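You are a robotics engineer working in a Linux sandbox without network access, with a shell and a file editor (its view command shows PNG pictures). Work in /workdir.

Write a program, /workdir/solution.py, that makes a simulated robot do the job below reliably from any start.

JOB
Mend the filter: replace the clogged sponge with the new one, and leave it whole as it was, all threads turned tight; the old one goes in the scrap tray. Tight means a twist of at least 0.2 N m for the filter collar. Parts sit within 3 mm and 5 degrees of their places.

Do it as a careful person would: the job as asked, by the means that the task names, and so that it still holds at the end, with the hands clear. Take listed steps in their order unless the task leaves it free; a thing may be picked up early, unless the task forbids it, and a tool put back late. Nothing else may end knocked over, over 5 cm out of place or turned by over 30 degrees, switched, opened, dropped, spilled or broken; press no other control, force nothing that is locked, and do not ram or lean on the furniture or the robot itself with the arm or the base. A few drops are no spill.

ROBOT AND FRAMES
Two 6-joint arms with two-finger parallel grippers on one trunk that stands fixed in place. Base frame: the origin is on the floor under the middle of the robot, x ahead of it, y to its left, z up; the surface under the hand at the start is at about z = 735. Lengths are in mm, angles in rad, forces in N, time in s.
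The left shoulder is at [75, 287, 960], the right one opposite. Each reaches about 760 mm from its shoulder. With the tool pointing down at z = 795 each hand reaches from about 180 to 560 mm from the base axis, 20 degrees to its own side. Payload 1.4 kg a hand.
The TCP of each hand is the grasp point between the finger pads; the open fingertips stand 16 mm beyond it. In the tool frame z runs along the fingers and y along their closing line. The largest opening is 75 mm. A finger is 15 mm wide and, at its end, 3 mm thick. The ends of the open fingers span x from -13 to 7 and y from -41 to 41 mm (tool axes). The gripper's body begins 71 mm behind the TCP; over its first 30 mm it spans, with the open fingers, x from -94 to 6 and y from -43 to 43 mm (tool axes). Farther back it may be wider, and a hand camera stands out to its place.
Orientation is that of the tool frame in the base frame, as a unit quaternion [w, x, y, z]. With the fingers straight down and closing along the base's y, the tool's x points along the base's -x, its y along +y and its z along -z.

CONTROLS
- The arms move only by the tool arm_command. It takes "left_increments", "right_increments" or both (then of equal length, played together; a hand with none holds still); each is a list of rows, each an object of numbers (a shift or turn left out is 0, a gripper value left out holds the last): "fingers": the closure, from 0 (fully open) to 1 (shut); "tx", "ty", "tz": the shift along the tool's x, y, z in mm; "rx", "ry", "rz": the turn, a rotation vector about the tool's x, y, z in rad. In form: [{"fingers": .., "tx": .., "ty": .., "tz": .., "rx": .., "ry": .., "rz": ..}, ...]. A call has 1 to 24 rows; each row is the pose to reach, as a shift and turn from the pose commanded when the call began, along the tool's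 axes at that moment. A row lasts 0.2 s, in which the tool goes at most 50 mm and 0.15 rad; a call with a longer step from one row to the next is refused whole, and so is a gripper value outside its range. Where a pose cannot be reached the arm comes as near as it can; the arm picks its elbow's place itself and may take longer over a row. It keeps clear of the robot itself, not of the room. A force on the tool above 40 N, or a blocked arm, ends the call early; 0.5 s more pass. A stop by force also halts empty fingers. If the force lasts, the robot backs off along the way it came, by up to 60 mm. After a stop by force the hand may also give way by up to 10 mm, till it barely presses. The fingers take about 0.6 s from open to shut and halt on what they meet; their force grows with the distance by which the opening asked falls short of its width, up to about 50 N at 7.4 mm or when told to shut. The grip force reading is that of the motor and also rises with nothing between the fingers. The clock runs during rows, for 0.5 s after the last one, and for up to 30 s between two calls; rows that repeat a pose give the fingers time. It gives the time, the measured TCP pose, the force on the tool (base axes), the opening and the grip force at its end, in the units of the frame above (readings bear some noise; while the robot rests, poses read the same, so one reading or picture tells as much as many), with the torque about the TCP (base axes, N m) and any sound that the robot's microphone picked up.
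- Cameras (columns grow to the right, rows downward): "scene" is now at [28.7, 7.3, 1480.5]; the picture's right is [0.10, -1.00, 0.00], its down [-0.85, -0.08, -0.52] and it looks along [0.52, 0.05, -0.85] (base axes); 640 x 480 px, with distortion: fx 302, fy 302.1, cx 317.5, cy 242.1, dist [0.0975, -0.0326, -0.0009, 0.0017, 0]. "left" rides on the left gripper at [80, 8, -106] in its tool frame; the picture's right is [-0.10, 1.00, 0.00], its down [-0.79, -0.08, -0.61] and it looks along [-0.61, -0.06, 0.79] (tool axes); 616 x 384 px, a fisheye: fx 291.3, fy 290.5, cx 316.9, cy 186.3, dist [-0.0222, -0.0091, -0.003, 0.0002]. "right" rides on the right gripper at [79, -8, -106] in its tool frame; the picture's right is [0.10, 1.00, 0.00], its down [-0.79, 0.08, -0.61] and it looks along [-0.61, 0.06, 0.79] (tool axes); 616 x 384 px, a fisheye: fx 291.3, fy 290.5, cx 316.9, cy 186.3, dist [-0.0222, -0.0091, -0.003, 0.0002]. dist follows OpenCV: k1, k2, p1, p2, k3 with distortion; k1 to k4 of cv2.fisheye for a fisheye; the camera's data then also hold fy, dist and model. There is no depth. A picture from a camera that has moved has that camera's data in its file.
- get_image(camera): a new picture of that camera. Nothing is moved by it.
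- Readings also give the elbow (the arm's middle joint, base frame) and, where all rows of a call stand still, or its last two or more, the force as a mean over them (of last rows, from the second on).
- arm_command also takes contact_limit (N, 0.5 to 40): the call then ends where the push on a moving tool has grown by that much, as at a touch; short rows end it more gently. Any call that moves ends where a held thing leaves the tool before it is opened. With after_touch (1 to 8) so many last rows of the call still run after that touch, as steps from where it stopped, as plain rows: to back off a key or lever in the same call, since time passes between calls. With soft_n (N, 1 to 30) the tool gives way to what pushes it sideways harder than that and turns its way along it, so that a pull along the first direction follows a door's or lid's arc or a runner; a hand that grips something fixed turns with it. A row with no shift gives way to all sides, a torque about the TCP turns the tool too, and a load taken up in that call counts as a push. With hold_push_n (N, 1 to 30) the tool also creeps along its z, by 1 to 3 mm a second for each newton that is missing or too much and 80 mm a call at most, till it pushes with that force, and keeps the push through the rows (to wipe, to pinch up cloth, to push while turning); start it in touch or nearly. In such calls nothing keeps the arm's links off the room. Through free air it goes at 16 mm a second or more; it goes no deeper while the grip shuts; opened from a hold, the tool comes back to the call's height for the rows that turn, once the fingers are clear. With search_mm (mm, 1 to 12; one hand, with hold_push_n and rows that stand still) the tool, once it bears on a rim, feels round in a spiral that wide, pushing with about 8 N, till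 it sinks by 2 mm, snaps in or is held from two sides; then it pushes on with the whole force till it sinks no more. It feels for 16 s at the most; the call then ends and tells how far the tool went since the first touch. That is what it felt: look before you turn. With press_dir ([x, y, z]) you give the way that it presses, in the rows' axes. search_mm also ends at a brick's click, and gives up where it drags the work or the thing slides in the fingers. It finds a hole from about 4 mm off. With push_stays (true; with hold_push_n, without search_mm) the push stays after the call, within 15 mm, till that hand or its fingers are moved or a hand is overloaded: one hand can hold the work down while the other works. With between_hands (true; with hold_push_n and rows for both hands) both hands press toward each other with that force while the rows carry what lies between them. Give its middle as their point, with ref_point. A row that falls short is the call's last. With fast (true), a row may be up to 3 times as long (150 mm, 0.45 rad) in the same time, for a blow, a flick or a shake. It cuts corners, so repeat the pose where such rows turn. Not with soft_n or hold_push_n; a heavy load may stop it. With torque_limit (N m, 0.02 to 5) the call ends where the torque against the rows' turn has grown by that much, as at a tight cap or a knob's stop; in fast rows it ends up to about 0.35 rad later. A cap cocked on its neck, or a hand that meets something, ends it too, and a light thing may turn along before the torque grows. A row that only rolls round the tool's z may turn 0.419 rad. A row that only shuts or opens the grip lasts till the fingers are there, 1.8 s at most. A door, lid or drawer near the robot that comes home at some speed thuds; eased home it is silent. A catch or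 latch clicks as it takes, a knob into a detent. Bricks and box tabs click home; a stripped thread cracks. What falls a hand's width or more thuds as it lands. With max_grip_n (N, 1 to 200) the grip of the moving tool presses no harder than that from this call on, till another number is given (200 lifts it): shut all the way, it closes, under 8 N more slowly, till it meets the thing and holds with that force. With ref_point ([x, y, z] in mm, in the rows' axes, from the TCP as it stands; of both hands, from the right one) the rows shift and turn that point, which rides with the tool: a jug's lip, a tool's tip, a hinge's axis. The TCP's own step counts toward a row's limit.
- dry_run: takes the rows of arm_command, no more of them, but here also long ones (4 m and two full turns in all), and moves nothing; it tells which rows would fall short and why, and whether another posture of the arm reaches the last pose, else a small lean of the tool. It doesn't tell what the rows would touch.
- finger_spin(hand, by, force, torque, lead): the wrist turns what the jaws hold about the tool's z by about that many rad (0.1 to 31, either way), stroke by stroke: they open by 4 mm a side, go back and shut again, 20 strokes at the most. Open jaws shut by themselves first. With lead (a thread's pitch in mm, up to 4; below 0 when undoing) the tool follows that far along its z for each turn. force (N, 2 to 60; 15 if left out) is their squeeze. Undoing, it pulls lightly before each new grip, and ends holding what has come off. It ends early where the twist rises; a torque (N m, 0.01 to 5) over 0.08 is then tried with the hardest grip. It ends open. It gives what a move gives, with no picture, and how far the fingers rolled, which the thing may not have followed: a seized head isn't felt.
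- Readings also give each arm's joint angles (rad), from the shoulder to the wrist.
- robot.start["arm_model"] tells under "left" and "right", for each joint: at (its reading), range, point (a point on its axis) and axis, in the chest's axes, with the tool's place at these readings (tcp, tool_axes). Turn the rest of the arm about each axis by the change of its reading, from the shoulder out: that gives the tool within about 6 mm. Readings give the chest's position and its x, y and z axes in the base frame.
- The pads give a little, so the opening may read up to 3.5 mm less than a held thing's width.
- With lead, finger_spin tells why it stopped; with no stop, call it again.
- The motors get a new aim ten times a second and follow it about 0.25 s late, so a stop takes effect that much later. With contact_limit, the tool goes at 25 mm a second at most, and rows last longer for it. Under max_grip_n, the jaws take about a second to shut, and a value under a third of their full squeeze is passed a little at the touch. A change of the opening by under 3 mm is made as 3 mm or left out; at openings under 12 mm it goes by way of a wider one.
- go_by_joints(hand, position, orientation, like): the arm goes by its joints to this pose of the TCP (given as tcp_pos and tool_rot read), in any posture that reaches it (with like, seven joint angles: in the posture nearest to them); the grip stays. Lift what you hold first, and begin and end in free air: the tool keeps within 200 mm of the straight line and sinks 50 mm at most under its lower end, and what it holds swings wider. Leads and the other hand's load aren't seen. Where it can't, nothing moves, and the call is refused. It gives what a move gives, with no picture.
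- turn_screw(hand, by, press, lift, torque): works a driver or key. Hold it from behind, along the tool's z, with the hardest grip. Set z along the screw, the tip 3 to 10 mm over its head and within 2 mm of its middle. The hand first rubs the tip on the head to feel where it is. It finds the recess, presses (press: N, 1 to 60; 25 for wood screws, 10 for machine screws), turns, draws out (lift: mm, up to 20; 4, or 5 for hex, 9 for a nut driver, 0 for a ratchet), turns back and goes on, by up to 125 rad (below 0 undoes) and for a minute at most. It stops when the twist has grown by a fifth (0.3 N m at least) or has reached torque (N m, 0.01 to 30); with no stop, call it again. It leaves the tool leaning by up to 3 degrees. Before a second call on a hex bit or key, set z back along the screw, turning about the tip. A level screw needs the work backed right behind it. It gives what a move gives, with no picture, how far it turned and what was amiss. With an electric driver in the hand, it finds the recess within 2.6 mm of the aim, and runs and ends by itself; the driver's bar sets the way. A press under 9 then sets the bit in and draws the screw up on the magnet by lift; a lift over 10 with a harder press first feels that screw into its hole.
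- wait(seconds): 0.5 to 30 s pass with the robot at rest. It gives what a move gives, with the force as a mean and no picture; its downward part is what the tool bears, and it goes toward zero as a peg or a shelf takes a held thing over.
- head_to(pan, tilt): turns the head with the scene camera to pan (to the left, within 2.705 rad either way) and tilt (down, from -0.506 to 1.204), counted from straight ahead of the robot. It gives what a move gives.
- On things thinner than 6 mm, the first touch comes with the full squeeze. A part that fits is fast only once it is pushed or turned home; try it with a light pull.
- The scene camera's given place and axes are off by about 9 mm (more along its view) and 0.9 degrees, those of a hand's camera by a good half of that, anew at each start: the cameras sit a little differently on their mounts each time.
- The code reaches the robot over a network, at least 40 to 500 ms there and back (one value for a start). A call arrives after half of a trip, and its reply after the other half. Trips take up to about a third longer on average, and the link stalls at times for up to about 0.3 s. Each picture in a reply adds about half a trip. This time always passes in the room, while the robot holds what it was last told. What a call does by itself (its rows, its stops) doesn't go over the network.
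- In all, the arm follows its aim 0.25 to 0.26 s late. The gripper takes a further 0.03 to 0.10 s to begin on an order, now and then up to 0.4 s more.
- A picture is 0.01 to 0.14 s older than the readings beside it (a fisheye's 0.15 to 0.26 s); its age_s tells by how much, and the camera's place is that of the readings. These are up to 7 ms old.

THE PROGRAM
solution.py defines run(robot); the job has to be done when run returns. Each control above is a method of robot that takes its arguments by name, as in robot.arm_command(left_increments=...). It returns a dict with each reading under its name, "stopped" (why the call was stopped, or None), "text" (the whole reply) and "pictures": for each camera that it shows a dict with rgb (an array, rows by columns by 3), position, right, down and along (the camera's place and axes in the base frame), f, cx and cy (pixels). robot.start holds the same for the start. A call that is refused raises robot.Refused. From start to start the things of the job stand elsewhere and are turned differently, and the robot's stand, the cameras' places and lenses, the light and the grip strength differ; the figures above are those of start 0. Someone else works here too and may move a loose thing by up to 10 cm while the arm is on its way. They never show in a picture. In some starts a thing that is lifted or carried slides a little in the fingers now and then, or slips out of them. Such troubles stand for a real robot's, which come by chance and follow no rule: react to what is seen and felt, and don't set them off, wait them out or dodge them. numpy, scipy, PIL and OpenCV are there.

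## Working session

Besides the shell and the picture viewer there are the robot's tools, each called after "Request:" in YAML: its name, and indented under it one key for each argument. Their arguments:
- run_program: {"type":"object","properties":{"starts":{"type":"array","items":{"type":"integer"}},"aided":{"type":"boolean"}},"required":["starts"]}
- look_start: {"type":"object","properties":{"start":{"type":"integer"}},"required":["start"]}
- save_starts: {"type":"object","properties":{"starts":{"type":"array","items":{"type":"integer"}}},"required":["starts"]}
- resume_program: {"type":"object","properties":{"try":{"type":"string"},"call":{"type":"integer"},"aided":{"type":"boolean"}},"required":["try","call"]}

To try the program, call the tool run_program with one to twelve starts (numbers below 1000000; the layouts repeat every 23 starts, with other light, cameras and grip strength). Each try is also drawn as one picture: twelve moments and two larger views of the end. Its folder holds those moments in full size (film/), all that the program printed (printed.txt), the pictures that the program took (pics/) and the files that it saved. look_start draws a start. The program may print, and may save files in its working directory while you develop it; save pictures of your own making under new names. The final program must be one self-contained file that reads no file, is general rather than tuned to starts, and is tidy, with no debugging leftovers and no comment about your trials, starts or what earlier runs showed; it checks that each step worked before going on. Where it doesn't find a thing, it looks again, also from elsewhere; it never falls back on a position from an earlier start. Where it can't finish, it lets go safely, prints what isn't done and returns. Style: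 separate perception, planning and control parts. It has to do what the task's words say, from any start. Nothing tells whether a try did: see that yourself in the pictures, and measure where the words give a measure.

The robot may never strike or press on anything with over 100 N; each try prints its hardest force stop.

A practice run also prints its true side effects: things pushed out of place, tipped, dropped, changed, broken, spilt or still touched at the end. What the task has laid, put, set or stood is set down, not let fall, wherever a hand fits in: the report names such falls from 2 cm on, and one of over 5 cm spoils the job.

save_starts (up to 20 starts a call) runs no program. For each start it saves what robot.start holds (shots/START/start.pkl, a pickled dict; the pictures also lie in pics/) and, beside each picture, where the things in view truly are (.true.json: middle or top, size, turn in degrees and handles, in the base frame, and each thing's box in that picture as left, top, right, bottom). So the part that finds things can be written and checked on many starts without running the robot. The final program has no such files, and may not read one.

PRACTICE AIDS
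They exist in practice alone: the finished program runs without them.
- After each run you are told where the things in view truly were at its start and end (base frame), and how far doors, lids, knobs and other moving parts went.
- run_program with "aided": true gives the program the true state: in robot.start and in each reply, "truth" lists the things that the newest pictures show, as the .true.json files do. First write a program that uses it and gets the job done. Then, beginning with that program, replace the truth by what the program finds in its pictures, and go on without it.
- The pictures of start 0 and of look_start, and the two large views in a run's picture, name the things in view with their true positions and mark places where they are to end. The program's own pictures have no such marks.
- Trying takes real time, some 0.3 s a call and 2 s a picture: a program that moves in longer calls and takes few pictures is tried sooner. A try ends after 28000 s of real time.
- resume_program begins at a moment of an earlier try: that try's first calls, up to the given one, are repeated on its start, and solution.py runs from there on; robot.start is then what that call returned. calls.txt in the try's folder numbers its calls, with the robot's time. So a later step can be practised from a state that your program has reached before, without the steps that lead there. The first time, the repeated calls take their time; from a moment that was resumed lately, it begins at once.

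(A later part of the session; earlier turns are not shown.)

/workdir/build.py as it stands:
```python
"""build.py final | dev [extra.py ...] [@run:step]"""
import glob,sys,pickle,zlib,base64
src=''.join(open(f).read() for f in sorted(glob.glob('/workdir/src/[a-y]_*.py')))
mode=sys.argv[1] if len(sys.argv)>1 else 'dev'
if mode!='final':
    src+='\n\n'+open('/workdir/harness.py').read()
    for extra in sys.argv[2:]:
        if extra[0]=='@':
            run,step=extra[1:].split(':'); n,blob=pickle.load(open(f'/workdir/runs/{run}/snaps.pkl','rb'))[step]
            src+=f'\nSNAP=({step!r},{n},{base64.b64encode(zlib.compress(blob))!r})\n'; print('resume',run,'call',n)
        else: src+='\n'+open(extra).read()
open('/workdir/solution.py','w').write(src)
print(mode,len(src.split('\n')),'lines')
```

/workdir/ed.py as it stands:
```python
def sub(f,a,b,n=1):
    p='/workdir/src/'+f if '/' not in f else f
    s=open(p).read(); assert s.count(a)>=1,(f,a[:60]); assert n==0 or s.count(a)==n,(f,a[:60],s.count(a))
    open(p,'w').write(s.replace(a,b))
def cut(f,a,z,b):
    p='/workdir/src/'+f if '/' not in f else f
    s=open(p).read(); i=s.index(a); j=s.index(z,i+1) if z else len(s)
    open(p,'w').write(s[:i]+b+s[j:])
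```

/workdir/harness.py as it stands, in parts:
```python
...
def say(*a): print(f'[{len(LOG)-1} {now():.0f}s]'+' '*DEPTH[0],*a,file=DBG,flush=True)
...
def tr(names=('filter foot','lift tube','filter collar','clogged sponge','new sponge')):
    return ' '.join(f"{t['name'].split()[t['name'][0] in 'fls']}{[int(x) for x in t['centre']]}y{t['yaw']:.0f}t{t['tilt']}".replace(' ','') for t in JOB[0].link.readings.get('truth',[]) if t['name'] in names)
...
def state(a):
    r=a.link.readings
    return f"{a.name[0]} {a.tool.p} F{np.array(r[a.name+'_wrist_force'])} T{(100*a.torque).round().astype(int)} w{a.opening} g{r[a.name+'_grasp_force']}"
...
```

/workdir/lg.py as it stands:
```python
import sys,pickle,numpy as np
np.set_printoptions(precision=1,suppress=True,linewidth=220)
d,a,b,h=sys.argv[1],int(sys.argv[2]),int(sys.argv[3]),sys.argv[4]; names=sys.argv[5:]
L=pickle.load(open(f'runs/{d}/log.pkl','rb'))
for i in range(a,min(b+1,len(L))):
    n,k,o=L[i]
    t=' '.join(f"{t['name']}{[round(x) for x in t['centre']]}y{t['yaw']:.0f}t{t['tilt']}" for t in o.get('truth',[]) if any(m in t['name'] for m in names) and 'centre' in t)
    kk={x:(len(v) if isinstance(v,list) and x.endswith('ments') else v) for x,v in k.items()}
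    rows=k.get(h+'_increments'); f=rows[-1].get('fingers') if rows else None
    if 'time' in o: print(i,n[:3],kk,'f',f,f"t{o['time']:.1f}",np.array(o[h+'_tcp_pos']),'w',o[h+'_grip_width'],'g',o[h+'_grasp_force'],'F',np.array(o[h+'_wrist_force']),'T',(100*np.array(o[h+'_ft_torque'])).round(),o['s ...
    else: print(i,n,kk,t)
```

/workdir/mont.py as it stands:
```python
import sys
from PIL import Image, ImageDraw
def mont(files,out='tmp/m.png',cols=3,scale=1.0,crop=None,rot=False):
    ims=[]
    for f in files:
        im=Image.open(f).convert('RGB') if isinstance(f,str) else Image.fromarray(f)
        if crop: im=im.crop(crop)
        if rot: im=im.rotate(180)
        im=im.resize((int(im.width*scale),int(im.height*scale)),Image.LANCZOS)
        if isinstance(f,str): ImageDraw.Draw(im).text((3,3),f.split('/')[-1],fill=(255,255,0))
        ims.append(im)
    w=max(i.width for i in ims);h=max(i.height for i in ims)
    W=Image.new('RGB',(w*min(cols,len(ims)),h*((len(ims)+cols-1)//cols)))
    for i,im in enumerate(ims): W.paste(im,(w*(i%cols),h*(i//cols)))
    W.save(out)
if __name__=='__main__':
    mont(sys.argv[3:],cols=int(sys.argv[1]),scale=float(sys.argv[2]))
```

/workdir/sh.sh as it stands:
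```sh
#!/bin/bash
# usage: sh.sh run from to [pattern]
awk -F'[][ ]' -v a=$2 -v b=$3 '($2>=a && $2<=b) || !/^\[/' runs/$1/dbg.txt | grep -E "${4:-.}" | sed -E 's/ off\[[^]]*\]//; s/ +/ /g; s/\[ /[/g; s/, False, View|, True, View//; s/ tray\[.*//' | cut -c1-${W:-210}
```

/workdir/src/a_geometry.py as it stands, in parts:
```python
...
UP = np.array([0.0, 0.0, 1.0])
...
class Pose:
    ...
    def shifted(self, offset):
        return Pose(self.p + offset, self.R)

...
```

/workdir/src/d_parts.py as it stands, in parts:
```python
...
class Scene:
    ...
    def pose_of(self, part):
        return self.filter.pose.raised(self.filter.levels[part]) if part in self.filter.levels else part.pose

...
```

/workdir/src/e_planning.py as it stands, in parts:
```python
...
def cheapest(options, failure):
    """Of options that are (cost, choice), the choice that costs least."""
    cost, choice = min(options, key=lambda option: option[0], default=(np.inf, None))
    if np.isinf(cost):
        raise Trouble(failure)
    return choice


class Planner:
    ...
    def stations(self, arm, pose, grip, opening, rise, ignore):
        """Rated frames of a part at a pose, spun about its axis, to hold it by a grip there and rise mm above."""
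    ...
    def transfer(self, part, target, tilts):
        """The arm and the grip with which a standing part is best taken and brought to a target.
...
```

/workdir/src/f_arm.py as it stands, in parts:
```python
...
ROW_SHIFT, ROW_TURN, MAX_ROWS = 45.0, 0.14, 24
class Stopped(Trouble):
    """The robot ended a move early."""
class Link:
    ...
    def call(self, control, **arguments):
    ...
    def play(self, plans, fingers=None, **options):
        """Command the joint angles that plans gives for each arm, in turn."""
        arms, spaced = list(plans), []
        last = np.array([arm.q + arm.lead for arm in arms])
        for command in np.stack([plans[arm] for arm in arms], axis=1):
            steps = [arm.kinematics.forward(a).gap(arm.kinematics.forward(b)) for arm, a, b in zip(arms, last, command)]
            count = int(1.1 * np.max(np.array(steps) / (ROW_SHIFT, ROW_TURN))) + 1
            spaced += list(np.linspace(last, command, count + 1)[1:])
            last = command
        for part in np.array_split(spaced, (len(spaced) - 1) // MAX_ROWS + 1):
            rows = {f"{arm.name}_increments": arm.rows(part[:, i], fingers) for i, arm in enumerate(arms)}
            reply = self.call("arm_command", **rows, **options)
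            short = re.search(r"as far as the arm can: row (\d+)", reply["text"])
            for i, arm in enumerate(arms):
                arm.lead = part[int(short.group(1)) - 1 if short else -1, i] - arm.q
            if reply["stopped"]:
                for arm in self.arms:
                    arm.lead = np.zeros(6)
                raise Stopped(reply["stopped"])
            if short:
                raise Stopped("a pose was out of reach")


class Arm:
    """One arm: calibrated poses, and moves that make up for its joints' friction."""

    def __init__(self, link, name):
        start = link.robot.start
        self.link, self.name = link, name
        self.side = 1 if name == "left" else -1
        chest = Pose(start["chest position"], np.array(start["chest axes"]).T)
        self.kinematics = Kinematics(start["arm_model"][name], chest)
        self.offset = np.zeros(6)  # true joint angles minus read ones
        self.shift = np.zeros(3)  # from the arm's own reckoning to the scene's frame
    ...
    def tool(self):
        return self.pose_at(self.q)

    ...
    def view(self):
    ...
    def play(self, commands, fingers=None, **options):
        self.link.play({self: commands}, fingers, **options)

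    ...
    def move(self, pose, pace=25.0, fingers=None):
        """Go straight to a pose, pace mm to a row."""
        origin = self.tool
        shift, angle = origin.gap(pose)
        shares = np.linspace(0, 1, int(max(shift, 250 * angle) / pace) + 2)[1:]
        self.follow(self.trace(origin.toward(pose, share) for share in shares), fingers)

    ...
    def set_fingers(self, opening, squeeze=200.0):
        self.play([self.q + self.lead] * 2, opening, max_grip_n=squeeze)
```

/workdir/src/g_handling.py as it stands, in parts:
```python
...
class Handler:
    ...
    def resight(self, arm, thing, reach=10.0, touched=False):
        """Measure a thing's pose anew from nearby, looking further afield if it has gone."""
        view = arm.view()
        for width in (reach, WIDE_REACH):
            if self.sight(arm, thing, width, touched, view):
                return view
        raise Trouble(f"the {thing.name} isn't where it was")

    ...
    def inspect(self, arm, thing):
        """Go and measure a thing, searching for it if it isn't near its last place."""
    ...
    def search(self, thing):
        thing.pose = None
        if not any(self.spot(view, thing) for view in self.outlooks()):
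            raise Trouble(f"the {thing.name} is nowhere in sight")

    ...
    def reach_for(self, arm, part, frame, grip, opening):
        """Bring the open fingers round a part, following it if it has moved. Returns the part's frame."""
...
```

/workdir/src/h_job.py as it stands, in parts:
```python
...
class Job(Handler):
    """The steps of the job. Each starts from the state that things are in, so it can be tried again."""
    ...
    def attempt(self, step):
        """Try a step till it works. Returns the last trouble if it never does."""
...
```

```bash
cd /workdir && for r in 2 18; do echo == $r; n=$(grep -m1 "fit_new_sponge" runs/019_start$r/dbg.txt | awk -F'[][ ]' '{print $2}'); ./sh.sh 019_start$r $n $((n+55)) "held|clasp|TROU|TEXT|thread_on|MISS|level" | sed -E 's/ (new|collar|tube|clogged|foot)\[[^ ]*//2g'; done
```

```text
== 2
[169 354s] = clasp(right, new sponge) r [435.1 -248.5 779. ] F[-1.3 0.3 2.1] T[1 2 0] w49.8 g3.1
[170 355s] TEXT ['stopped in row 1 (right hand): the held thing left the tool; the commanded pose is now the measured one']
[170 355s] TROUBLE in take : stopped in row 1 (right hand): the held thing left the tool; the commanded pose is now the measured one
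[173 359s] thread_on(right, [312.1 -44.7 783.6]/[0. 0.], 35.00)
[175 362s] held new sponge w 49.5 q0.88 [-0. -0. -0.]/[-0.7 0.4] rel[-5.3 1.7 173.3] true[-6. 1. 173.] new[316,-57,917]y134t1
[178 367s] held new sponge w 49.5 q0.88 [-0.1 -0. -0. ]/[-0.7 0.3] rel[0.4 -0.5 150.7] true[-1. -1. 150.] new[321,-59,894]y133t1
[180 370s] held new sponge w 49.5 q0.88 [-0.1 0. 0. ]/[-0.8 0.3] rel[-0.8 1.1 138.6] true[-1. -1. 138.] new[321,-59,882]y133t1
[182 372s] held new sponge w 50.5 q0.87 [-0.3 0. 0.2]/[-0.6 0.3] rel[0.2 0.9 130.3] true[0. 0. 130.] new[322,-58,874]y133t1
[184 374s] held new sponge w 51.2 q0.87 [-1.1 -0.1 0.7]/[0.5 0.7] rel[1.5 1.7 126.2] true[1. 1. 126.] new[323,-57,870]y133t1
[186 377s] held new sponge w 51.5 q0.87 [-1.9 0.2 1.6]/[2.4 0.1] rel[2.1 3. 114.6] true[1. 1. 116.] new[324,-57,860]y132t1
[188 380s] held new sponge w 51.5 q0.80 [-10.2 -0. 17.8]/[11.1 1.4] rel[6.2 6.6 96. ] true[1. 2. 111.] new[324,-56,855]y122t6
[190 385s] held new sponge w 51.2 q0.72 [-4.1 -0.1 7.3]/[5.9 0.3] rel[3.6 4.9 68.8] true[0. 0. 75.] new[325,-55,819]y122t2
[190 385s] = thread_on 50.98 r [319. -35.2 808.3] F[-0.8 0.2 2.4] T[-3 3 -1] w51.2 g8.4 foot[325,-55,805]y-168t0
[190 385s] TROUBLE in fit_new_sponge : the new sponge doesn't go down the post
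[193 389s] TEXT ['stopped in row 10 (right hand): the held thing left the tool; the commanded pose is now the measured one']
[193 389s] TROUBLE in recover : stopped in row 10 (right hand): the held thing left the tool; the commanded pose is now the measured one
[195 390s] thread_on(right, [311.5 -43.9 784.8]/[0. 0.], 35.00)
[197 392s] held new sponge w 48.0 q0.61 [-5.8 0.8 -30.7]/[14. -1.5] rel[5.9 4.6 164.9] true[6. 6. 128.] new[318,-63,872]y124t19
[199 394s] TROUBLE in thread_on : the new sponge slipped out of the fingers
[205 406s] level new sponge 41.40 m0.90 q0.84 [-0.6 1.4 41.4] foot[310,-70,805]y-166t0
== 18
[186 437s] = clasp(left, new sponge) l [628.2 -31. 791.4] F[-0.6 1.8 2.3] T[6 1 -3] w50.5 g4.5
[187 438s] TEXT ['stopped in row 1 (left hand): the held thing left the tool; the commanded pose is now the measured one']
[187 438s] TROUBLE in take : stopped in row 1 (left hand): the held thing left the tool; the commanded pose is now the measured one
[190 443s] thread_on(left, [498.9 152.2 782.6]/[0. 0.], 35.00)
[192 447s] held new sponge w 49.9 q0.83 [2.2 -0.8 1.8]/[-6.6 0.5] rel[0.4 -2.8 171. ] true[1. -3. 171.] new[480,153,915]y144t9
[196 455s] held new sponge w 49.9 q0.83 [-0.2 -0.8 0. ]/[0.3 0.5] rel[2. 1.2 146.7] true[1. 1. 151.] new[480,157,895]y145t3
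[200 463s] held new sponge w 49.9 q0.83 [-0.2 -0.8 0. ]/[0.3 0.5] rel[0.6 1. 148.9] true[-1. 0. 155.] new[478,156,899]y144t3
[204 472s] held new sponge w 49.9 q0.82 [-0.2 -0.8 -0. ]/[0.2 0.4] rel[-0.4 -2.1 150.7] true[-1. -3. 157.] new[478,153,901]y143t3
[206 475s] held new sponge w 49.9 q0.81 [-0.1 -0.8 -0. ]/[0.1 0.5] rel[1.5 0.9 138.3] true[1. -1. 145.] new[480,155,889]y142t3
[208 477s] held new sponge w 49.9 q0.81 [-0.1 -0.8 -0. ]/[0.1 0.7] rel[1.3 0.2 129.9] true[1. -1. 137.] new[480,155,881]y142t3
[210 480s] held new sponge w 49.9 q0.82 [-2. -0. 0.1]/[2.7 -0.5] rel[1.8 -0.1 123. ] true[1. 0. 130.] new[480,156,874]y142t0
[212 484s] held new sponge w 49.9 q0.83 [-2.5 -0.3 0.2]/[3.1 0. ] rel[0.9 0.2 108.9] true[0. 0. 116.] new[479,156,860]y142t0
[214 488s] held new sponge w 51.5 q0.80 [-8.3 0.3 3.7]/[7.9 -0.2] rel[7.2 -0.2 92.3] true[1. 0. 102.] new[482,155,846]y139t4
[216 492s] held new sponge w 50.8 q0.71 [-5.4 0.5 5.4]/[1.7 -0.2] rel[3.4 -0.6 64.2] true[0. 0. 74.] new[481,156,818]y138t1
[216 492s] = thread_on 44.54 l [510.2 158.5 831.8] F[-0.5 0.5 0.9] T[-3 0 0] w50.8 g4.5 foot[481,156,805]y-54t0
[216 492s] TROUBLE in fit_new_sponge : the new sponge doesn't go down the post
[219 498s] TEXT ['stopped in row 11 (left hand): the held thing left the tool; the commanded pose is now the measured one']
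[219 498s] TROUBLE in recover : stopped in row 11 (left hand): the held thing left the tool; the commanded pose is now the measured one
[224 506s] level new sponge 41.26 m0.89 q0.83 [-1.2 0.7 41.3] foot[475,159,805]y-51t0
```

```bash
cd /workdir && p(){ ./py lg.py "$@" | grep -v get_image | sed -E "s/\{'(left|right)_increments': /{/; s/ F \[[^]]*\] T \[[^]]*\]//; s/; the commanded pose.*one//; s/stopped in row ([0-9]+).*tool/LEFT@\1/"; }; p 019_start0 130 169 left clogged; p 019_start0 181 183 right new; p 019_start0 198 236 right new
```

```text
130 arm {2, 'max_grip_n': 8.0} f 0.36 t283.9 [431.3  30.  826.9] w 50.6 g 9.7  clogged sponge[431, 48, 809]y-48t0
131 arm {17} f None t288.1 [431.6  30.3 915. ] w 48.1 g 0.7 LEFT@16 clogged sponge[430, 48, 874]y-43t17
133 arm {2} f None t289.2 [431.6  30.3 915. ] w 48.1 g 1.4  clogged sponge[430, 48, 874]y-43t17
134 arm {2, 'max_grip_n': 200.0} f 0.09200000000000008 t290.4 [431.5  30.1 914.9] w 68.1 g 0.0  clogged sponge[421, 54, 809]y-62t0
135 arm {7} f 0.0 t293.4 [370.4  61.6 977.9] w 75.0 g 0.0  clogged sponge[421, 54, 809]y-62t0
137 arm {10} f 0.0 t298.1 [494.  225.4 932.3] w 75.0 g 0.2  clogged sponge[421, 54, 809]y-62t0
139 arm {10} f 0.0 t302.9 [359.5  66.1 976.5] w 75.0 g 0.1  clogged sponge[421, 54, 809]y-62t0
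141 arm {9} f 0.0 t305.8 [418.   38.8 872.9] w 75.0 g 0.1  clogged sponge[421, 54, 809]y-62t0
143 arm {6} f None t307.9 [419.4  38.1 841.3] w 75.0 g 0.1  clogged sponge[421, 54, 809]y-62t0
144 arm {8} f None t310.1 [419.   39.1 826.5] w 75.0 g 0.1  clogged sponge[421, 54, 809]y-62t0
145 arm {8} f None t312.3 [420.8  37.1 827.1] w 75.0 g 0.0  clogged sponge[421, 54, 809]y-62t0
147 arm {2, 'max_grip_n': 8.0} f 0.36 t314.8 [420.4  36.5 827.3] w 52.4 g 12.0  clogged sponge[422, 54, 809]y-64t0
148 arm {17} f None t319.1 [420.3  37.3 915.3] w 48.1 g 0.3 LEFT@17 clogged sponge[421, 55, 873]y-60t22
150 arm {2} f None t320.3 [420.4  37.8 914.7] w 48.3 g 1.6  clogged sponge[421, 55, 873]y-60t22
151 arm {4} f None t321.7 [419.8  38.6 921.8] w 48.3 g 1.6  clogged sponge[420, 56, 880]y-60t22
152 arm {11} f None t324.9 [497.5 230.  931.8] w 48.3 g 0.9  clogged sponge[489, 237, 895]y-36t30
154 arm {7} f None t327.2 [549.5 225.2 834.6] w 48.3 g 1.6  clogged sponge[545, 228, 794]y-34t21
156 arm {13} f None t330.7 [534.4 226.3 828.2] w 48.3 g 1.6  clogged sponge[539, 229, 781]y-31t13
157 arm {8} f None t332.8 [543.4 225.2 826.5] w 47.8 g 1.5 LEFT@6 clogged sponge[545, 228, 782]y-29t24
159 arm {2} f None t334.0 [543.6 225.2 826.7] w 47.8 g 1.0  clogged sponge[545, 228, 782]y-29t24
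160 arm {13} f None t337.2 [542.1 225.3 918.2] w 47.8 g 1.3  clogged sponge[543, 228, 872]y-30t25
161 arm {11} f None t340.4 [484.2 226.9 930.8] w 47.8 g 1.7  clogged sponge[468, 234, 902]y-40t56
163 arm {12} f None t343.7 [535.  227.  850.6] w 47.8 g 1.5  clogged sponge[533, 228, 808]y-54t28
165 arm {16} f None t347.8 [528.3 228.8 826.3] w 47.8 g 1.3  clogged sponge[545, 222, 781]y-51t4
166 arm {9} f None t350.2 [533.9 228.1 818.7] w 47.8 g 1.3  clogged sponge[551, 221, 776]y-48t5
167 arm {2} f None t351.2 [534.1 227.8 819.6] w 47.8 g 1.7  clogged sponge[551, 221, 776]y-48t5
168 arm {2, 'max_grip_n': 200.0} f 0.0 t352.6 [534.  227.7 819.6] w 75.0 g 0.0  clogged sponge[549, 221, 773]y-46t0
169 arm {6} f None t354.4 [530.  227.7 845.1] w 75.0 g 0.1  clogged sponge[549, 221, 773]y-46t0
181 arm {2, 'max_grip_n': 8.0} f 0.33333333333333337 t382.2 [ 520.1 -155.3  780.8] w 49.0 g 1.2 LEFT@2 new sponge[517, -157, 769]y90t0
182 arm {2} f None t383.2 [ 520.2 -154.9  781.3] w 49.0 g 1.4  new sponge[517, -157, 769]y90t0
183 arm {2, 'max_grip_n': 200.0} f 0.07999999999999996 t384.4 [ 520.2 -154.7  781.3] w 69.0 g 0.1  new sponge[517, -157, 769]y90t0
198 arm {2, 'max_grip_n': 8.0} f 0.33333333333333337 t414.4 [ 519.1 -154.4  780.7] w 49.9 g 3.3  new sponge[517, -156, 769]y91t0
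199 arm {11} f None t415.6 [ 517.7 -155.1  781.3] w 49.7 g 1.0 LEFT@1 new sponge[515, -157, 769]y91t0
201 arm {2} f None t416.8 [ 517.7 -155.1  781.3] w 49.7 g 1.2  new sponge[515, -157, 769]y91t0
202 arm {13} f None t420.0 [ 517.  -156.   873.3] w 49.7 g 1.1  new sponge[514, -158, 860]y90t1
203 arm {15} f None t423.8 [428.2  53.  936.5] w 49.7 g 1.2  new sponge[426, 48, 923]y117t1
205 arm {4} f None t425.5 [413.2  67.9 936.9] w 49.7 g 1.0  new sponge[411, 62, 923]y116t1
207 arm {8} f None t428.0 [410.8  62.9 906.3] w 49.7 g 1.1  new sponge[410, 56, 892]y115t0
208 arm {9} f None t430.4 [412.7  66.6 912.8] w 49.7 g 1.5  new sponge[412, 59, 899]y115t1
209 arm {9} f None t432.8 [412.4  65.3 909.4] w 49.7 g 1.3  new sponge[412, 57, 895]y115t0
211 arm {9} f None t435.5 [409.2  64.3 907.5] w 49.7 g 1.5  new sponge[409, 57, 893]y114t1
212 arm {9} f None t437.9 [410.5  67.6 910.6] w 49.7 g 1.6  new sponge[410, 60, 897]y114t2
213 arm {9} f None t440.3 [410.   65.4 908.6] w 49.7 g 0.9  new sponge[410, 58, 895]y115t1
215 arm {8} f None t442.8 [410.1  67.6 898. ] w 49.5 g 1.6  new sponge[410, 60, 884]y114t2
217 arm {8} f None t445.1 [411.   66.4 888.2] w 49.5 g 1.0  new sponge[410, 60, 874]y114t3
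219 arm {7} f None t447.4 [410.8  67.1 880.5] w 49.7 g 1.8  new sponge[410, 60, 867]y114t4
221 arm {9} f None t450.1 [413.4  69.1 872.6] w 49.5 g 1.5  new sponge[412, 62, 860]y117t1
223 arm {14} f None t453.7 [417.5  74.5 866.6] w 51.3 g 9.5  new sponge[416, 65, 859]y120t4
225 arm {22} f None t459.0 [421.6  79.7 832. ] w 51.3 g 10.4  new sponge[421, 71, 826]y121t3
228 arm {2} f None t460.3 [422.   80.1 832.4] w 51.3 g 9.8  new sponge[421, 71, 825]y120t2
229 arm {12} f None t463.0 [421.1  78.2 905.3] w 49.5 g 0.8 LEFT@12 new sponge[417, 68, 894]y119t3
231 arm {2} f None t464.1 [420.9  78.  904.1] w 49.5 g 1.1  new sponge[417, 68, 894]y119t3
232 arm {4} f None t465.5 [421.7  77.9 910.2] w 49.5 g 1.4  new sponge[417, 68, 900]y119t4
233 arm {5} f None t467.2 [410.1  64.8 921.4] w 49.5 g 1.0  new sponge[405, 56, 910]y122t1
235 arm {8} f None t469.8 [411.2  66.8 902.1] w 49.5 g 1.5  new sponge[408, 57, 892]y122t1
236 arm {9} f None t472.1 [415.5  69.1 907.6] w 49.5 g 0.6  new sponge[412, 59, 897]y122t2
```

```bash
cd /workdir && cat > e2.py <<'E'
from ed import *
F='f_arm.py'
cut(F,'        for part in np.array_split(spaced','\n\nclass Arm','''        part = np.array_split(spaced, (len(spaced) - 1) // MAX_ROWS + 1)[0]
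        rows = {f"{arm.name}_increments": arm.rows(part[:, i], fingers) for i, arm in enumerate(arms)}
        reply = self.call("arm_command", **rows, **options)
        short = re.search(r"as far as the arm can: row (\\d+)", reply["text"])
        done = int(short.group(1)) if short else len(part)
        for i, arm in enumerate(arms):
            arm.lead = part[done - 1, i] - arm.q
        if reply["stopped"]:
            for arm in self.arms:
                arm.lead = np.zeros(6)
            # Foam that gives way in the grip is taken for lost, though the fingers are still round it.
            lost = re.search(r"row (\\d+).*left the tool", reply["stopped"])
            if not lost or arms[0].opening < 30:
                raise Stopped(reply["stopped"])
            done = int(lost.group(1))
        elif short:
            raise Stopped("a pose was out of reach")
        if done < len(spaced):
            self.play({arm: np.array(spaced)[done:, i] for i, arm in enumerate(arms)}, fingers, **options)
''')
E
./py e2.py; cat > x1.py <<'E'
def scrap_old_sponge(self):
    scene=self.scene; sponge=scene.old_sponge
    arm,grip=self.planner.transfer(sponge, scene.tray, (0.25, 0.4))
    self.inspect(arm,scene.filter)
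    def log(tag): say(tag,'lvl %.1f'%(arm.tool.p[2]-744-36),state(arm),tr(('filter foot','clogged sponge')))
    for w,f in ((53.5,2.),(0,2.),(0,4.),(55,1.),(0,1.)):
        say('=====',w,f)
        frame=cheapest(self.planner.stations(arm, scene.pose_of(sponge), grip, 75, 94, (scene.filter,)),'')
        frame=self.reach_for(arm,sponge,frame,grip,75.)
        arm.set_fingers(w,f); log('clasp'); self.link.call('wait',seconds=1.0); log('wait')
        t0=arm.tool
        for h in (15,35,55,70,88):
            arm.move(t0.shifted(UP*h),5.); log('up')
        self.link.call('wait',seconds=2.0); log('wait'); arm.view()
        for h in (70,55,35,15,0):
            arm.move(t0.shifted(UP*h),4.); log('down')
        arm.set_fingers(75.); log('open')
        arm.move(t0.shifted(UP*50),12.); self.resight(arm,scene.filter,24.,True)
    raise SystemExit
scrap_old_sponge.__name__='scrap_old_sponge'
Job.scrap_old_sponge=scrap_old_sponge
def _run(self):
    try: self.attempt(self.scrap_old_sponge)
    except SystemExit: pass
Job.run=_run
E
./py build.py dev x1.py @019_start0:scrap_old_sponge
```

```text
resume 019_start0 call 119
dev 2191 lines
```

Request:
resume_program:
  try: "019_start0"
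  call: 119
  aided: true

```text
start 0: the program ran to its end; ended at 478 s after 120 calls; force stops 0; side effects: none; picture: runs/020_start0/film.png
truly, at the start (base frame, mm): filter foot middle [433.0, 51.0, 805.0], turned -52.0 degrees; new sponge middle [517.0, -157.0, 769.0], turned 90.0 degrees; filter collar middle [433.0, 51.0, 842.0], turned -52.0 degrees; lift tube middle [433.0, 51.0, 895.0], turned -52.0 degrees; clogged sponge middle [433.0, 51.0, 809.0], turned -52.0 degrees; airlift scrap top [553.0, 227.0, 748.0], turned -90.0 degrees; scrap tray middle [553.0, 227.0, 755.0], turned -90.0 degrees; filter work board middle [601.0, 47.0, 739.0], turned -90.0 degrees
truly, at the end (base frame, mm): filter foot middle [422.0, 53.0, 805.0], turned -42.0 degrees; new sponge middle [517.0, -157.0, 769.0], turned 90.0 degrees; filter collar middle [341.0, -64.0, 752.0], turned -55.0 degrees; lift tube middle [397.0, 206.0, 786.0], turned -36.0 degrees; clogged sponge middle [422.0, 54.0, 809.0], turned -49.0 degrees; airlift scrap top [553.0, 227.0, 748.0], turned -90.0 degrees; filter work board middle [601.0, 47.0, 739.0], turned -90.0 degrees; scrap tray middle [553.0, 227.0, 755.0], turned -90.0 degrees; filter leaflet middle [760.0, 45.0, 877.0], turned -90.0 degrees
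```

```bash
cd /workdir; ./sh.sh 020_start0 0 999 "lvl|=====|TEXT|TROU|Trace" | sed -E 's/ T\[[^]]*\]//; s/stopped in row ([0-9]+).*one/LEFT@\1/; s/ l \[[^]]*\] F\[[^]]*\]//; s/^\[[0-9]* [0-9]*s\]//'
```

```text
 ===== 53.5 2.0
 TEXT ['LEFT@2']
 clasp lvl 39.7 w52.2 g2.5 foot[431,47,805]y-42t0 clogged[431,47,809]y-52t0
 wait lvl 40.4 w52.2 g2.4 foot[431,47,805]y-42t0 clogged[431,47,809]y-52t0
 up lvl 47.2 w52.2 g2.1 foot[430,48,805]y-42t0 clogged[430,48,815]y-52t0
 up lvl 68.2 w52.0 g1.1 foot[430,48,805]y-41t0 clogged[429,48,834]y-50t0
 up lvl 88.2 w52.0 g1.0 foot[430,48,805]y-41t0 clogged[429,48,854]y-49t0
 up lvl 102.8 w52.0 g0.5 foot[430,48,805]y-41t0 clogged[430,48,868]y-49t1
 up lvl 120.1 w52.0 g0.2 foot[430,48,805]y-41t0 clogged[430,48,886]y-49t1
 wait lvl 120.5 w52.0 g1.1 foot[430,48,805]y-41t0 clogged[431,47,886]y-49t1
 down lvl 106.8 w52.0 g0.3 foot[430,48,805]y-41t0 clogged[430,48,872]y-49t2
 down lvl 94.6 w52.0 g0.4 foot[430,48,805]y-41t0 clogged[430,48,860]y-49t1
 down lvl 77.5 w52.2 g2.3 foot[430,48,805]y-41t0 clogged[431,48,842]y-48t2
 down lvl 56.8 w52.2 g2.9 foot[430,48,805]y-41t0 clogged[430,48,822]y-49t1
 down lvl 43.6 w52.0 g0.6 foot[430,48,805]y-41t0 clogged[430,48,809]y-49t0
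 open lvl 43.6 w75.0 g0.0 foot[430,48,805]y-41t0 clogged[430,48,809]y-49t0
 ===== 0 2.0
 clasp lvl 41.0 w50.8 g7.1 foot[430,48,805]y-41t0 clogged[430,48,809]y-48t0
 wait lvl 41.0 w50.8 g5.1 foot[430,48,805]y-41t0 clogged[430,48,809]y-48t0
 up lvl 46.9 w50.8 g5.0 foot[429,49,805]y-42t0 clogged[429,49,813]y-48t0
 up lvl 64.8 w50.8 g5.1 foot[427,50,805]y-42t0 clogged[428,50,831]y-48t0
 up lvl 85.6 w50.8 g5.5 foot[427,51,805]y-42t0 clogged[427,51,852]y-48t0
 up lvl 105.2 w48.8 g5.5 foot[427,51,805]y-42t0 clogged[428,50,870]y-48t1
 up lvl 122.0 w47.8 g1.5 foot[427,51,805]y-42t0 clogged[429,50,887]y-48t1
 wait lvl 122.4 w47.8 g1.6 foot[427,51,805]y-42t0 clogged[429,49,887]y-48t1
 down lvl 107.2 w49.0 g4.7 foot[427,51,805]y-42t0 clogged[428,50,873]y-48t1
 down lvl 96.6 w49.0 g4.2 foot[427,51,805]y-42t0 clogged[428,50,864]y-49t3
 down lvl 89.2 w50.6 g5.2 foot[427,51,805]y-43t0 clogged[429,50,860]y-48t4
 down lvl 64.1 w51.8 g5.5 foot[428,50,805]y-42t0 clogged[428,50,838]y-48t3
 down lvl 45.7 w51.1 g2.4 foot[428,50,805]y-42t0 clogged[428,50,821]y-49t1
 open lvl 45.6 w75.0 g0.0 foot[428,50,805]y-42t0 clogged[427,50,809]y-49t0
 ===== 0 4.0
 clasp lvl 40.9 w50.6 g7.5 foot[428,50,805]y-42t0 clogged[427,50,809]y-48t0
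 wait lvl 40.9 w50.6 g7.7 foot[428,50,805]y-42t0 clogged[427,50,809]y-48t0
 up lvl 48.2 w50.6 g8.5 foot[426,51,805]y-42t0 clogged[426,51,815]y-48t0
 up lvl 62.2 w50.8 g5.3 foot[424,52,805]y-42t0 clogged[424,52,828]y-48t1
 up lvl 81.5 w50.8 g4.8 foot[424,52,805]y-42t0 clogged[424,52,847]y-48t1
 up lvl 102.1 w50.1 g2.0 foot[424,53,805]y-42t0 clogged[425,52,868]y-48t1
 up lvl 122.0 w44.2 g4.9 foot[423,53,805]y-43t0 clogged[427,51,886]y-48t1
 wait lvl 122.1 w43.7 g3.0 foot[423,53,805]y-43t0 clogged[427,51,886]y-48t1
 down lvl 110.3 w44.6 g7.0 foot[423,53,805]y-43t0 clogged[428,50,876]y-48t7
 down lvl 103.3 w48.8 g7.4 foot[423,53,805]y-43t0 clogged[430,48,872]y-48t17
 down lvl 94.0 w54.5 g4.2 foot[424,53,805]y-43t0 clogged[429,49,864]y-49t18
 down lvl 53.8 w50.8 g5.8 foot[424,53,805]y-43t0 clogged[423,53,812]y-48t1
 down lvl 49.8 w50.8 g6.5 foot[424,52,805]y-43t0 clogged[424,52,809]y-48t0
 open lvl 46.3 w75.0 g0.0 foot[424,52,805]y-43t0 clogged[424,52,809]y-48t0
 ===== 55 1.0
 clasp lvl 40.5 w54.1 g0.8 foot[424,52,805]y-43t0 clogged[424,53,809]y-48t0
 wait lvl 40.4 w54.1 g1.5 foot[424,52,805]y-43t0 clogged[424,53,809]y-48t0
 up lvl 48.4 w54.1 g0.9 foot[424,52,805]y-43t0 clogged[423,53,815]y-48t0
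 up lvl 67.1 w54.1 g0.7 foot[424,52,805]y-43t0 clogged[423,53,833]y-48t0
 up lvl 89.1 w54.1 g1.2 foot[424,52,805]y-43t0 clogged[425,52,854]y-48t0
 up lvl 102.4 w54.1 g0.1 foot[424,52,805]y-43t0 clogged[423,53,867]y-48t1
 up lvl 122.0 w54.1 g0.4 foot[424,52,805]y-43t0 clogged[424,52,887]y-48t0
 wait lvl 122.1 w54.1 g0.4 foot[424,52,805]y-43t0 clogged[424,52,887]y-48t0
 down lvl 108.1 w54.1 g0.8 foot[424,52,805]y-43t0 clogged[424,52,874]y-48t1
 down lvl 97.3 w53.8 g0.7 foot[424,52,805]y-43t0 clogged[424,52,863]y-48t0
 down lvl 76.2 w54.1 g1.1 foot[424,52,805]y-43t0 clogged[425,52,842]y-48t1
 down lvl 56.5 w54.1 g0.7 foot[424,52,805]y-43t0 clogged[424,52,821]y-48t2
 down lvl 43.7 w54.5 g2.6 foot[424,52,805]y-43t0 clogged[424,52,809]y-48t0
 open lvl 43.7 w75.0 g0.0 foot[424,52,805]y-43t0 clogged[424,52,809]y-48t0
 ===== 0 1.0
 clasp lvl 38.7 w54.1 g1.2 foot[424,52,805]y-43t0 clogged[424,53,809]y-48t0
 wait lvl 38.7 w54.1 g0.8 foot[424,52,805]y-43t0 clogged[424,53,809]y-48t0
 up lvl 46.9 w51.1 g4.9 foot[424,53,805]y-43t0 clogged[424,53,811]y-47t0
 up lvl 62.7 w51.1 g4.2 foot[422,54,805]y-42t0 clogged[422,54,827]y-47t0
 up lvl 83.6 w50.8 g3.6 foot[421,54,805]y-42t0 clogged[421,54,847]y-47t0
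 up lvl 102.1 w52.4 g0.7 foot[421,54,805]y-42t0 clogged[422,53,866]y-47t0
 up lvl 121.3 w47.6 g2.9 foot[421,54,805]y-42t0 clogged[423,53,883]y-49t3
 wait lvl 121.5 w47.4 g1.4 foot[421,54,805]y-42t0 clogged[423,53,883]y-49t3
 down lvl 108.8 w49.2 g4.9 foot[421,54,805]y-42t0 clogged[423,53,871]y-49t3
 down lvl 98.8 w49.2 g2.5 foot[421,54,805]y-42t0 clogged[423,53,863]y-49t6
 down lvl 80.6 w51.3 g2.9 foot[422,54,805]y-42t0 clogged[423,53,848]y-50t4
 down lvl 63.1 w52.0 g5.0 foot[422,53,805]y-42t0 clogged[423,53,833]y-49t3
 down lvl 39.7 w51.3 g1.3 foot[422,53,805]y-42t0 clogged[422,54,809]y-49t0
 open lvl 39.7 w75.0 g0.0 foot[422,53,805]y-42t0 clogged[422,54,809]y-49t0
```

```bash
cd /workdir && ./sh.sh 019_start1 0 10 | head -8; for r in 6 11 18; do echo == $r;  ./sh.sh 019_start$r 0 175 "held|TROU|TEXT|MISS|tray|lift_collar [TF]|set_down|tug|strokes\(list|transfer" | sed -E 's/ (new|collar|tube|clogged|foot)\[[^ ]*//2g; s/stopped in row ([0-9]+).*one/LEFT@\1/' | grep -v "TEXT.*LEFT" | cut -c1-170; done
```

```text
[0 0s] find_filter()
[5 12s] = spot(View, filter) True Body([500.7 19.5 758.8]/[0. 0.] m0.66 q0.77) -> [511.8 19.9 744. ]/[0. 0.]
[5 12s] = spot(View, new sponge) True Body([412.6 -127.3 749.5]/[1.8 -0.7] m0.95 q0.88) -> [415.6 -128.3 744. ]/[0. 0.]
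[5 12s] tray [495.2 220.2 744. ]/[0. 0.] 0.68
[5 12s] remove_tube()
[5 12s] pull_tube()
[5 12s] TROUBLE in tug : the two hands can't both get at the filter
[5 12s] recover()
== 6
[5 9s] tray [210.1 376.9 744. ]/[0. 0.] 0.51
[5 9s] = tug((left, right), list) (right, [27.7 -47.6 23.1]/[-18.2 31.1], [240.6 162.7 852. ]/[0. 0.], [0. 0. 72.]/[9.1 0. ])
[10 27s] = tug(list, list) (right, [27.7 -47.6 23.1]/[-18.2 31.1], [240.6 162.7 852. ]/[0. 0.], [0. 0. 72.]/[9.1 0. ])
[30 66s] TEXT ['heard: pop']
[34 71s] held lift tube w 20.2 q0.77 [0.1 -0.2 -1.4]/[1.6 -0.4] rel[12.1 -12.3 180.8] true[12. -12. 180.] tube[256,154,924]y-62t4
[35 76s] set_down(left, [335.4 35.9 744. ]/[0. 0.])
[37 80s] held lift tube w 19.8 q0.76 [0.2 -0.5 -1.3]/[1.1 -0.1] rel[98.7 -127.7 81.8] true[99. -125. 83.] tube[343,41,827]y-109t1
[42 90s] = set_down l [341.6 33.9 867.1] F[1. 0.2 -1.2] T[-6 -1 -1] w50.0 g0.1 foot[244,166,805]y-63t0
[45 94s] = strokes(list) (left, [0. 0. 19.]/[6.9 0. ], -1.90, 1.10)
[119 257s] held collar w 43.6 q0.77 [-2.1 -0.3 0.6]/[-1.1 0.6] rel[2.1 -0.8 149.7] true[2. -1. 151.] collar[233,148,895]y52t1
[119 257s] = lift_collar True l [227.7 151. 905.6] F[-1.2 -0.7 -2.3] T[2 -6 1] w43.6 g50.1 foot[231,149,805]y-38t0
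[119 257s] set_down(left, [374.8 136.1 744. ]/[0. 0.])
[121 262s] held collar w 43.6 q0.75 [-1.8 -0.3 0.5]/[0.1 0.7] rel[149. -17.5 44.5] true[145. -15. 47.] collar[376,134,791]y-38t0
[126 272s] = set_down l [375.6 129.6 794.3] F[-0.4 0.5 -2.4] T[0 -8 3] w72.4 g0.1 foot[231,149,805]y-38t0
[127 272s] = transfer(clogged sponge, Box, (0.25, 0.40, 0.55, 0.70, 0.85, 0.10)) (left, [0. 0. 36.]/[5.7 0. ])
[127 272s] inspect_tray(left)
[129 278s] tray [212.6 386.9 744. ]/[0. 0.] 0.50
[129 278s] = transfer(clogged sponge, Box, (0.25, 0.40, 0.55, 0.70, 0.85, 0.10)) (left, [0. 0. 36.]/[14.2 0. ])
[141 306s] TROUBLE in take : LEFT@14
[144 309s] inspect_tray(left)
[147 317s] tray [212.6 389.4 744. ]/[0. 0.] 0.56
[147 317s] set_down(left, [212.6 389.4 748. ]/[0. 0.], 45.00)
[150 324s] TROUBLE in set_down : the clogged sponge slipped out of the fingers
[156 334s] = transfer(clogged sponge, Box, (0.25, 0.40, 0.55, 0.70, 0.85, 0.10)) (left, [0. 0. 36.]/[14.2 0. ])
[156 334s] inspect_tray(left)
[159 342s] tray [212.6 391.9 744. ]/[0. 0.] 0.58
[159 342s] = transfer(clogged sponge, Box, (0.25, 0.40, 0.55, 0.70, 0.85, 0.10)) (left, [0. 0. 36.]/[14.2 0. ])
[170 368s] TROUBLE in take : LEFT@15
[173 370s] inspect_tray(left)
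== 11
[5 12s] tray [676. 71.6 744. ]/[0. 0.] 0.69 
[5 12s] = tug((left, right), list) (right, [-35.3 -38. 24.3]/[5.8 29.4], [448.5 44.2 852. ]/[0. 0.], [0. 0. 72.]/[16.9 0. ])
[10 31s] = tug(list, list) (right, [-35.3 -38. 24.3]/[5.8 29.4], [448.5 44.2 851.9]/[0. 0.], [0. 0. 72.]/[16.9 0. ])
[35 83s] TEXT ['heard: pop']
[39 87s] held lift tube w 21.3 q0.68 [-1.9 -0. -0.4]/[2. -0.1] rel[34.4 -19.7 227.4] true[31. -21. 226.] tube[494,26,970]y-170t11
[40 92s] set_down(left, [294.2 -8.2 744. ]/[0. 0.])
[42 95s] held lift tube w 21.3 q0.79 [-1.6 0. -1.1]/[2.7 -0.3] rel[-153.5 -46.5 67.5] true[-155. -46. 65.] tube[308,1,809]y170t4
[47 104s] = set_down l [301.7 -14.5 865.1] F[2.2 -2.7 -0.9] T[-3 1 -9] w50.4 g0.1 foot[463,47,805]y-171t0
[50 107s] = strokes(list) (left, [0. 0. 19.]/[14.2 0. ], -2.34, 1.16)
[125 280s] held collar w 37.4 q0.83 [-4. -0. -2.2]/[2.5 0.6] rel[5.1 -2.7 166.2] true[4. -2. 162.] collar[473,39,906]y-38t3
[125 280s] = lift_collar True l [459.8 37.4 922.1] F[2.2 -1.6 1.8] T[6 1 3] w37.4 g55.7 foot[469,41,805]y-162t0
[125 280s] set_down(left, [491.1 190.9 744. ]/[0. 0.])
[127 285s] held collar w 37.4 q0.80 [-0.2 -0. 0.2]/[0.1 0.7] rel[36.5 151.9 43.3] true[38. 156. 44.] collar[507,197,788]y-118t1
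[132 294s] = set_down l [499.8 188.7 789.7] F[1. -0.6 -2.1] T[2 -4 0] w71.4 g0.0 foot[469,41,805]y-162t0
[133 294s] = transfer(clogged sponge, Box, (0.25, 0.40, 0.55, 0.70, 0.85, 0.10)) (left, [0. 0. 36.]/[43. 0.])
[133 294s] inspect_tray(left)
[135 298s] tray [678.5 66.6 744. ]/[0. 0.] 0.79
[135 298s] = transfer(clogged sponge, Box, (0.25, 0.40, 0.55, 0.70, 0.85, 0.10)) (left, [0. 0. 36.]/[43. 0.])
[151 329s] held clogged sponge w 48.3 q0.71 [-4.7 0.1 -2. ]/[7.7 -0.6] rel[1.7 -1.9 158. ] true[11. -7. 155.] clogged[466,39,899]y-164t7
[151 329s] inspect_tray(left)
[152 331s] TROUBLE in inspect_tray : LEFT@1
[161 349s] TROUBLE in erection : no hand can stand the clogged sponge up
[164 354s] TROUBLE in erection : no hand can stand the clogged sponge up
[167 359s] TROUBLE in erection : no hand can stand the clogged sponge up
[170 364s] TROUBLE in erection : no hand can stand the clogged sponge up
== 18
[5 12s] tray [576.3 226.1 744. ]/[0. 0.] 0.76 
[5 12s] = tug((left, right), list) (right, [-21. -49. 24.3]/[11.8 27.5], [484. 68.5 852. ]/[0. 0.], [0. 0. 72.]/[24.9 0. ])
[10 33s] = tug(list, list) (right, [-35.7 -37.7 24.3]/[6.1 29.3], [484. 68.5 852. ]/[0. 0.], [0. 0. 72.]/[16.9 0. ])
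[34 88s] TEXT ['heard: pop']
[38 93s] held lift tube w 21.4 q0.68 [-3.1 -0.3 0. ]/[3. 0.] rel[28.3 -16.6 219. ] true[27. -16. 218.] tube[499,54,962]y-71t9
[39 98s] set_down(left, [394.5 197.9 744. ]/[0. 0.])
[41 102s] held lift tube w 21.4 q0.80 [-2.4 -0.2 -0.8]/[3.6 -0.3] rel[-93.2 133.9 72.6] true[-94. 133. 74.] tube[378,203,818]y-59t4
[46 113s] = set_down l [391.2 197.4 864.6] F[1.3 -0.3 -0.1] T[2 -3 -3] w50.2 g0.0 foot[472,70,805]y-71t0
[49 117s] = strokes(list) (left, [0. 0. 19.]/[14.2 0. ], -2.25, 1.25)
[118 292s] held collar w 44.0 q0.77 [-3.6 0.2 1.7]/[-0.4 0.8] rel[0.1 0.2 147. ] true[0. 0. 148.] collar[471,63,892]y48t0
[118 292s] = lift_collar True l [481.9 63.8 903.2] F[-1.9 0.9 0.5] T[3 0 -3] w44.0 g54.8 foot[471,63,805]y-61t0
[118 292s] set_down(left, [362.2 -43.3 744. ]/[0. 0.])
[120 298s] held collar w 44.0 q0.74 [-0.1 0.2 0.1]/[0.8 0. ] rel[-121.5 -106.2 41. ] true[-122. -99. 39.] collar[349,-36,783]y-72t2
[125 308s] = set_down l [363.7 -44.5 788.7] F[1.3 -0.3 -0.7] T[-1 -1 2] w71.9 g0.1 foot[471,63,805]y-61t0
[126 308s] = transfer(clogged sponge, Box, (0.25, 0.40, 0.55, 0.70, 0.85, 0.10)) (left, [0. 0. 36.]/[22.3 0. ])
[126 308s] inspect_tray(left)
[128 315s] tray [578.8 223.6 744. ]/[0. 0.] 0.77
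[128 315s] = transfer(clogged sponge, Box, (0.25, 0.40, 0.55, 0.70, 0.85, 0.10)) (left, [0. 0. 36.]/[22.3 0. ])
[138 336s] held clogged sponge w 49.3 q0.73 [-2.4 -0.2 -3.6]/[4.2 -0.1] rel[1.4 1.7 152.7] true[7. -4. 149.] clogged[471,64,893]y-62t7
[138 336s] inspect_tray(left)
[139 340s] TROUBLE in inspect_tray : LEFT@4
[144 347s] = transfer(clogged sponge, Box, (0.25, 0.40, 0.55, 0.70, 0.85, 0.10)) (left, [0. 0. 36.]/[22.3 0. ])
[144 347s] inspect_tray(left)
[146 352s] tray [586.3 246.1 744. ]/[0. 0.] 0.57
[146 352s] = transfer(clogged sponge, Box, (0.25, 0.40, 0.55, 0.70, 0.85, 0.10)) (left, [0. 0. 36.]/[22.3 0. ])
[160 380s] held clogged sponge w 48.7 q0.70 [-3.8 -0. -2.5]/[8.1 -0.4] rel[-0.7 0.8 153.3] true[8. -3. 148.] clogged[487,153,892]y-44t10
[160 380s] inspect_tray(left)
[162 384s] tray None 0.29
[164 388s] tray [588.1 251.4 744. ]/[0. 0.] 0.47 
[164 388s] set_down(left, [588.1 251.4 748. ]/[0. 0.], 45.00)
[166 393s] held clogged sponge w 48.4 q0.78 [-1.2 0.2 0.7]/[1.5 -0.7] rel[88.7 92.4 75.5] true[96. 86. 75.] clogged[575,242,819]y-33t2
[171 404s] = set_down l [585.8 248.5 828.4] F[0.9 0.3 -0.8] T[1 -3 1] w75.0 g0.1 foot[479,156,805]y-54t0
[172 404s] = transfer(new sponge, filter, (0.25, 0.40, 0.55, 0.70, 0.10)) (left, [0. 0. 36.]/[36.9 0. ])
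[174 410s] = transfer(new sponge, filter, (0.25, 0.40, 0.55, 0.70, 0.10)) (left, [0. 0. 36.]/[36.9 0. ])
[174 410s] = transfer(new sponge, filter, (0.25, 0.40, 0.55, 0.70, 0.10)) (left, [0. 0. 36.]/[36.9 0. ])
```

```bash
cd /workdir && p(){ ./py lg.py "$@" | sed -E "s/\{'(left|right)_increments': /{/; s/ F \[[^]]*\] T \[[^]]*\]//; s/; the commanded pose.*one//; s/stopped in row ([0-9]+).*tool/LEFT@\1/"; }; p 019_start11 149 158 left clogged foot;  p 019_start18 137 143 left clogged foot; p 019_start6 146 153 left clogged; ./py mont.py 3 1 runs/019_start11/im_151.jpg runs/019_start11/im_153.jpg runs/019_start6/im_150.jpg runs/019_start18/im_162.jpg runs/019_start18/im_166.jpg runs/019_start0/im_155.jpg
```

```text
149 arm {2, 'max_grip_n': 8.0} f 0.36 t325.2 [472.5  25.1 838.3] w 50.5 g 9.5  filter foot[467, 40, 805]y-162t0 clogged sponge[467, 39, 809]y-162t0
150 arm {17} f None t329.2 [474.6  25.3 931.9] w 48.3 g 2.1  filter foot[455, 46, 805]y-163t0 clogged sponge[466, 39, 899]y-164t7
151 get_image {'camera': 'left'} filter foot[455, 46, 805]y-163t0 clogged sponge[466, 39, 899]y-164t7
152 arm {11} f None t331.2 [472.7  26.4 929.3] w 47.9 g 0.1 LEFT@1 filter foot[455, 46, 805]y-163t0 clogged sponge[578, -3, 773]y-109t90
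153 get_image {'camera': 'left'} filter foot[455, 46, 805]y-163t0 clogged sponge[578, -3, 773]y-109t90
154 arm {2} f None t332.4 [472.8  26.4 929.2] w 47.9 g 0.1  filter foot[455, 46, 805]y-163t0 clogged sponge[578, -3, 773]y-109t90
155 arm {2, 'max_grip_n': 200.0} f 0.09466666666666657 t333.5 [472.8  26.4 929.2] w 67.8 g 0.1  filter foot[455, 46, 805]y-163t0 clogged sponge[578, -3, 773]y-109t90
156 arm {13} f 0.0 t337.8 [405.3  55.6 982.7] w 74.9 g 0.0  filter foot[455, 46, 805]y-163t0 clogged sponge[578, -3, 773]y-109t90
157 get_image {'camera': 'left'} filter foot[455, 46, 805]y-163t0 clogged sponge[578, -3, 773]y-109t90
158 arm {18} f 0.0 t342.4 [ 236.3  413.1 1048.3] w 74.9 g 0.1  filter foot[455, 46, 805]y-163t0 clogged sponge[578, -3, 773]y-109t90
137 arm {17} f None t336.5 [474.8  56.9 910.8] w 49.3 g 1.5  filter foot[464, 68, 805]y-61t0 clogged sponge[471, 64, 893]y-62t7
138 get_image {'camera': 'left'} filter foot[464, 68, 805]y-61t0 clogged sponge[471, 64, 893]y-62t7
139 arm {8} f None t339.8 [494.2 169.1 924.2] w 48.4 g 0.0 LEFT@4 filter foot[489, 153, 805]y-54t0 clogged sponge[489, 153, 809]y-44t0
140 get_image {'camera': 'left'} filter foot[489, 153, 805]y-54t0 clogged sponge[489, 153, 809]y-44t0
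141 arm {2} f None t341.5 [494.2 169.  924.1] w 48.4 g 0.0  filter foot[489, 153, 805]y-54t0 clogged sponge[489, 153, 809]y-44t0
142 arm {2, 'max_grip_n': 200.0} f 0.08799999999999997 t343.0 [494.3 169.3 924. ] w 68.2 g 0.1  filter foot[489, 153, 805]y-54t0 clogged sponge[489, 153, 809]y-44t0
143 arm {8} f 0.0 t346.6 [403.8  76.9 987.3] w 75.0 g 0.1  filter foot[489, 153, 805]y-54t0 clogged sponge[489, 153, 809]y-44t0
146 arm {15} f None t316.6 [223.4 307.2 923.2] w 47.5 g 0.0  clogged sponge[230, 148, 809]y-37t0
147 get_image {'camera': 'left'} clogged sponge[230, 148, 809]y-37t0
148 arm {13} f None t320.3 [226.3 362.  914.8] w 47.5 g 0.1  clogged sponge[230, 148, 809]y-37t0
149 arm {13} f None t323.7 [210.7 382.8 823.9] w 47.5 g 0.0  clogged sponge[230, 148, 809]y-37t0
150 get_image {'camera': 'left'} clogged sponge[230, 148, 809]y-37t0
151 get_image {'camera': 'left'} clogged sponge[230, 148, 809]y-37t0
152 arm {2} f None t325.3 [210.6 382.7 823.9] w 47.5 g 0.0  clogged sponge[230, 148, 809]y-37t0
153 arm {2, 'max_grip_n': 200.0} f 0.09999999999999998 t326.6 [210.5 383.  823.9] w 67.7 g 0.1  clogged sponge[230, 148, 809]y-37t0
```

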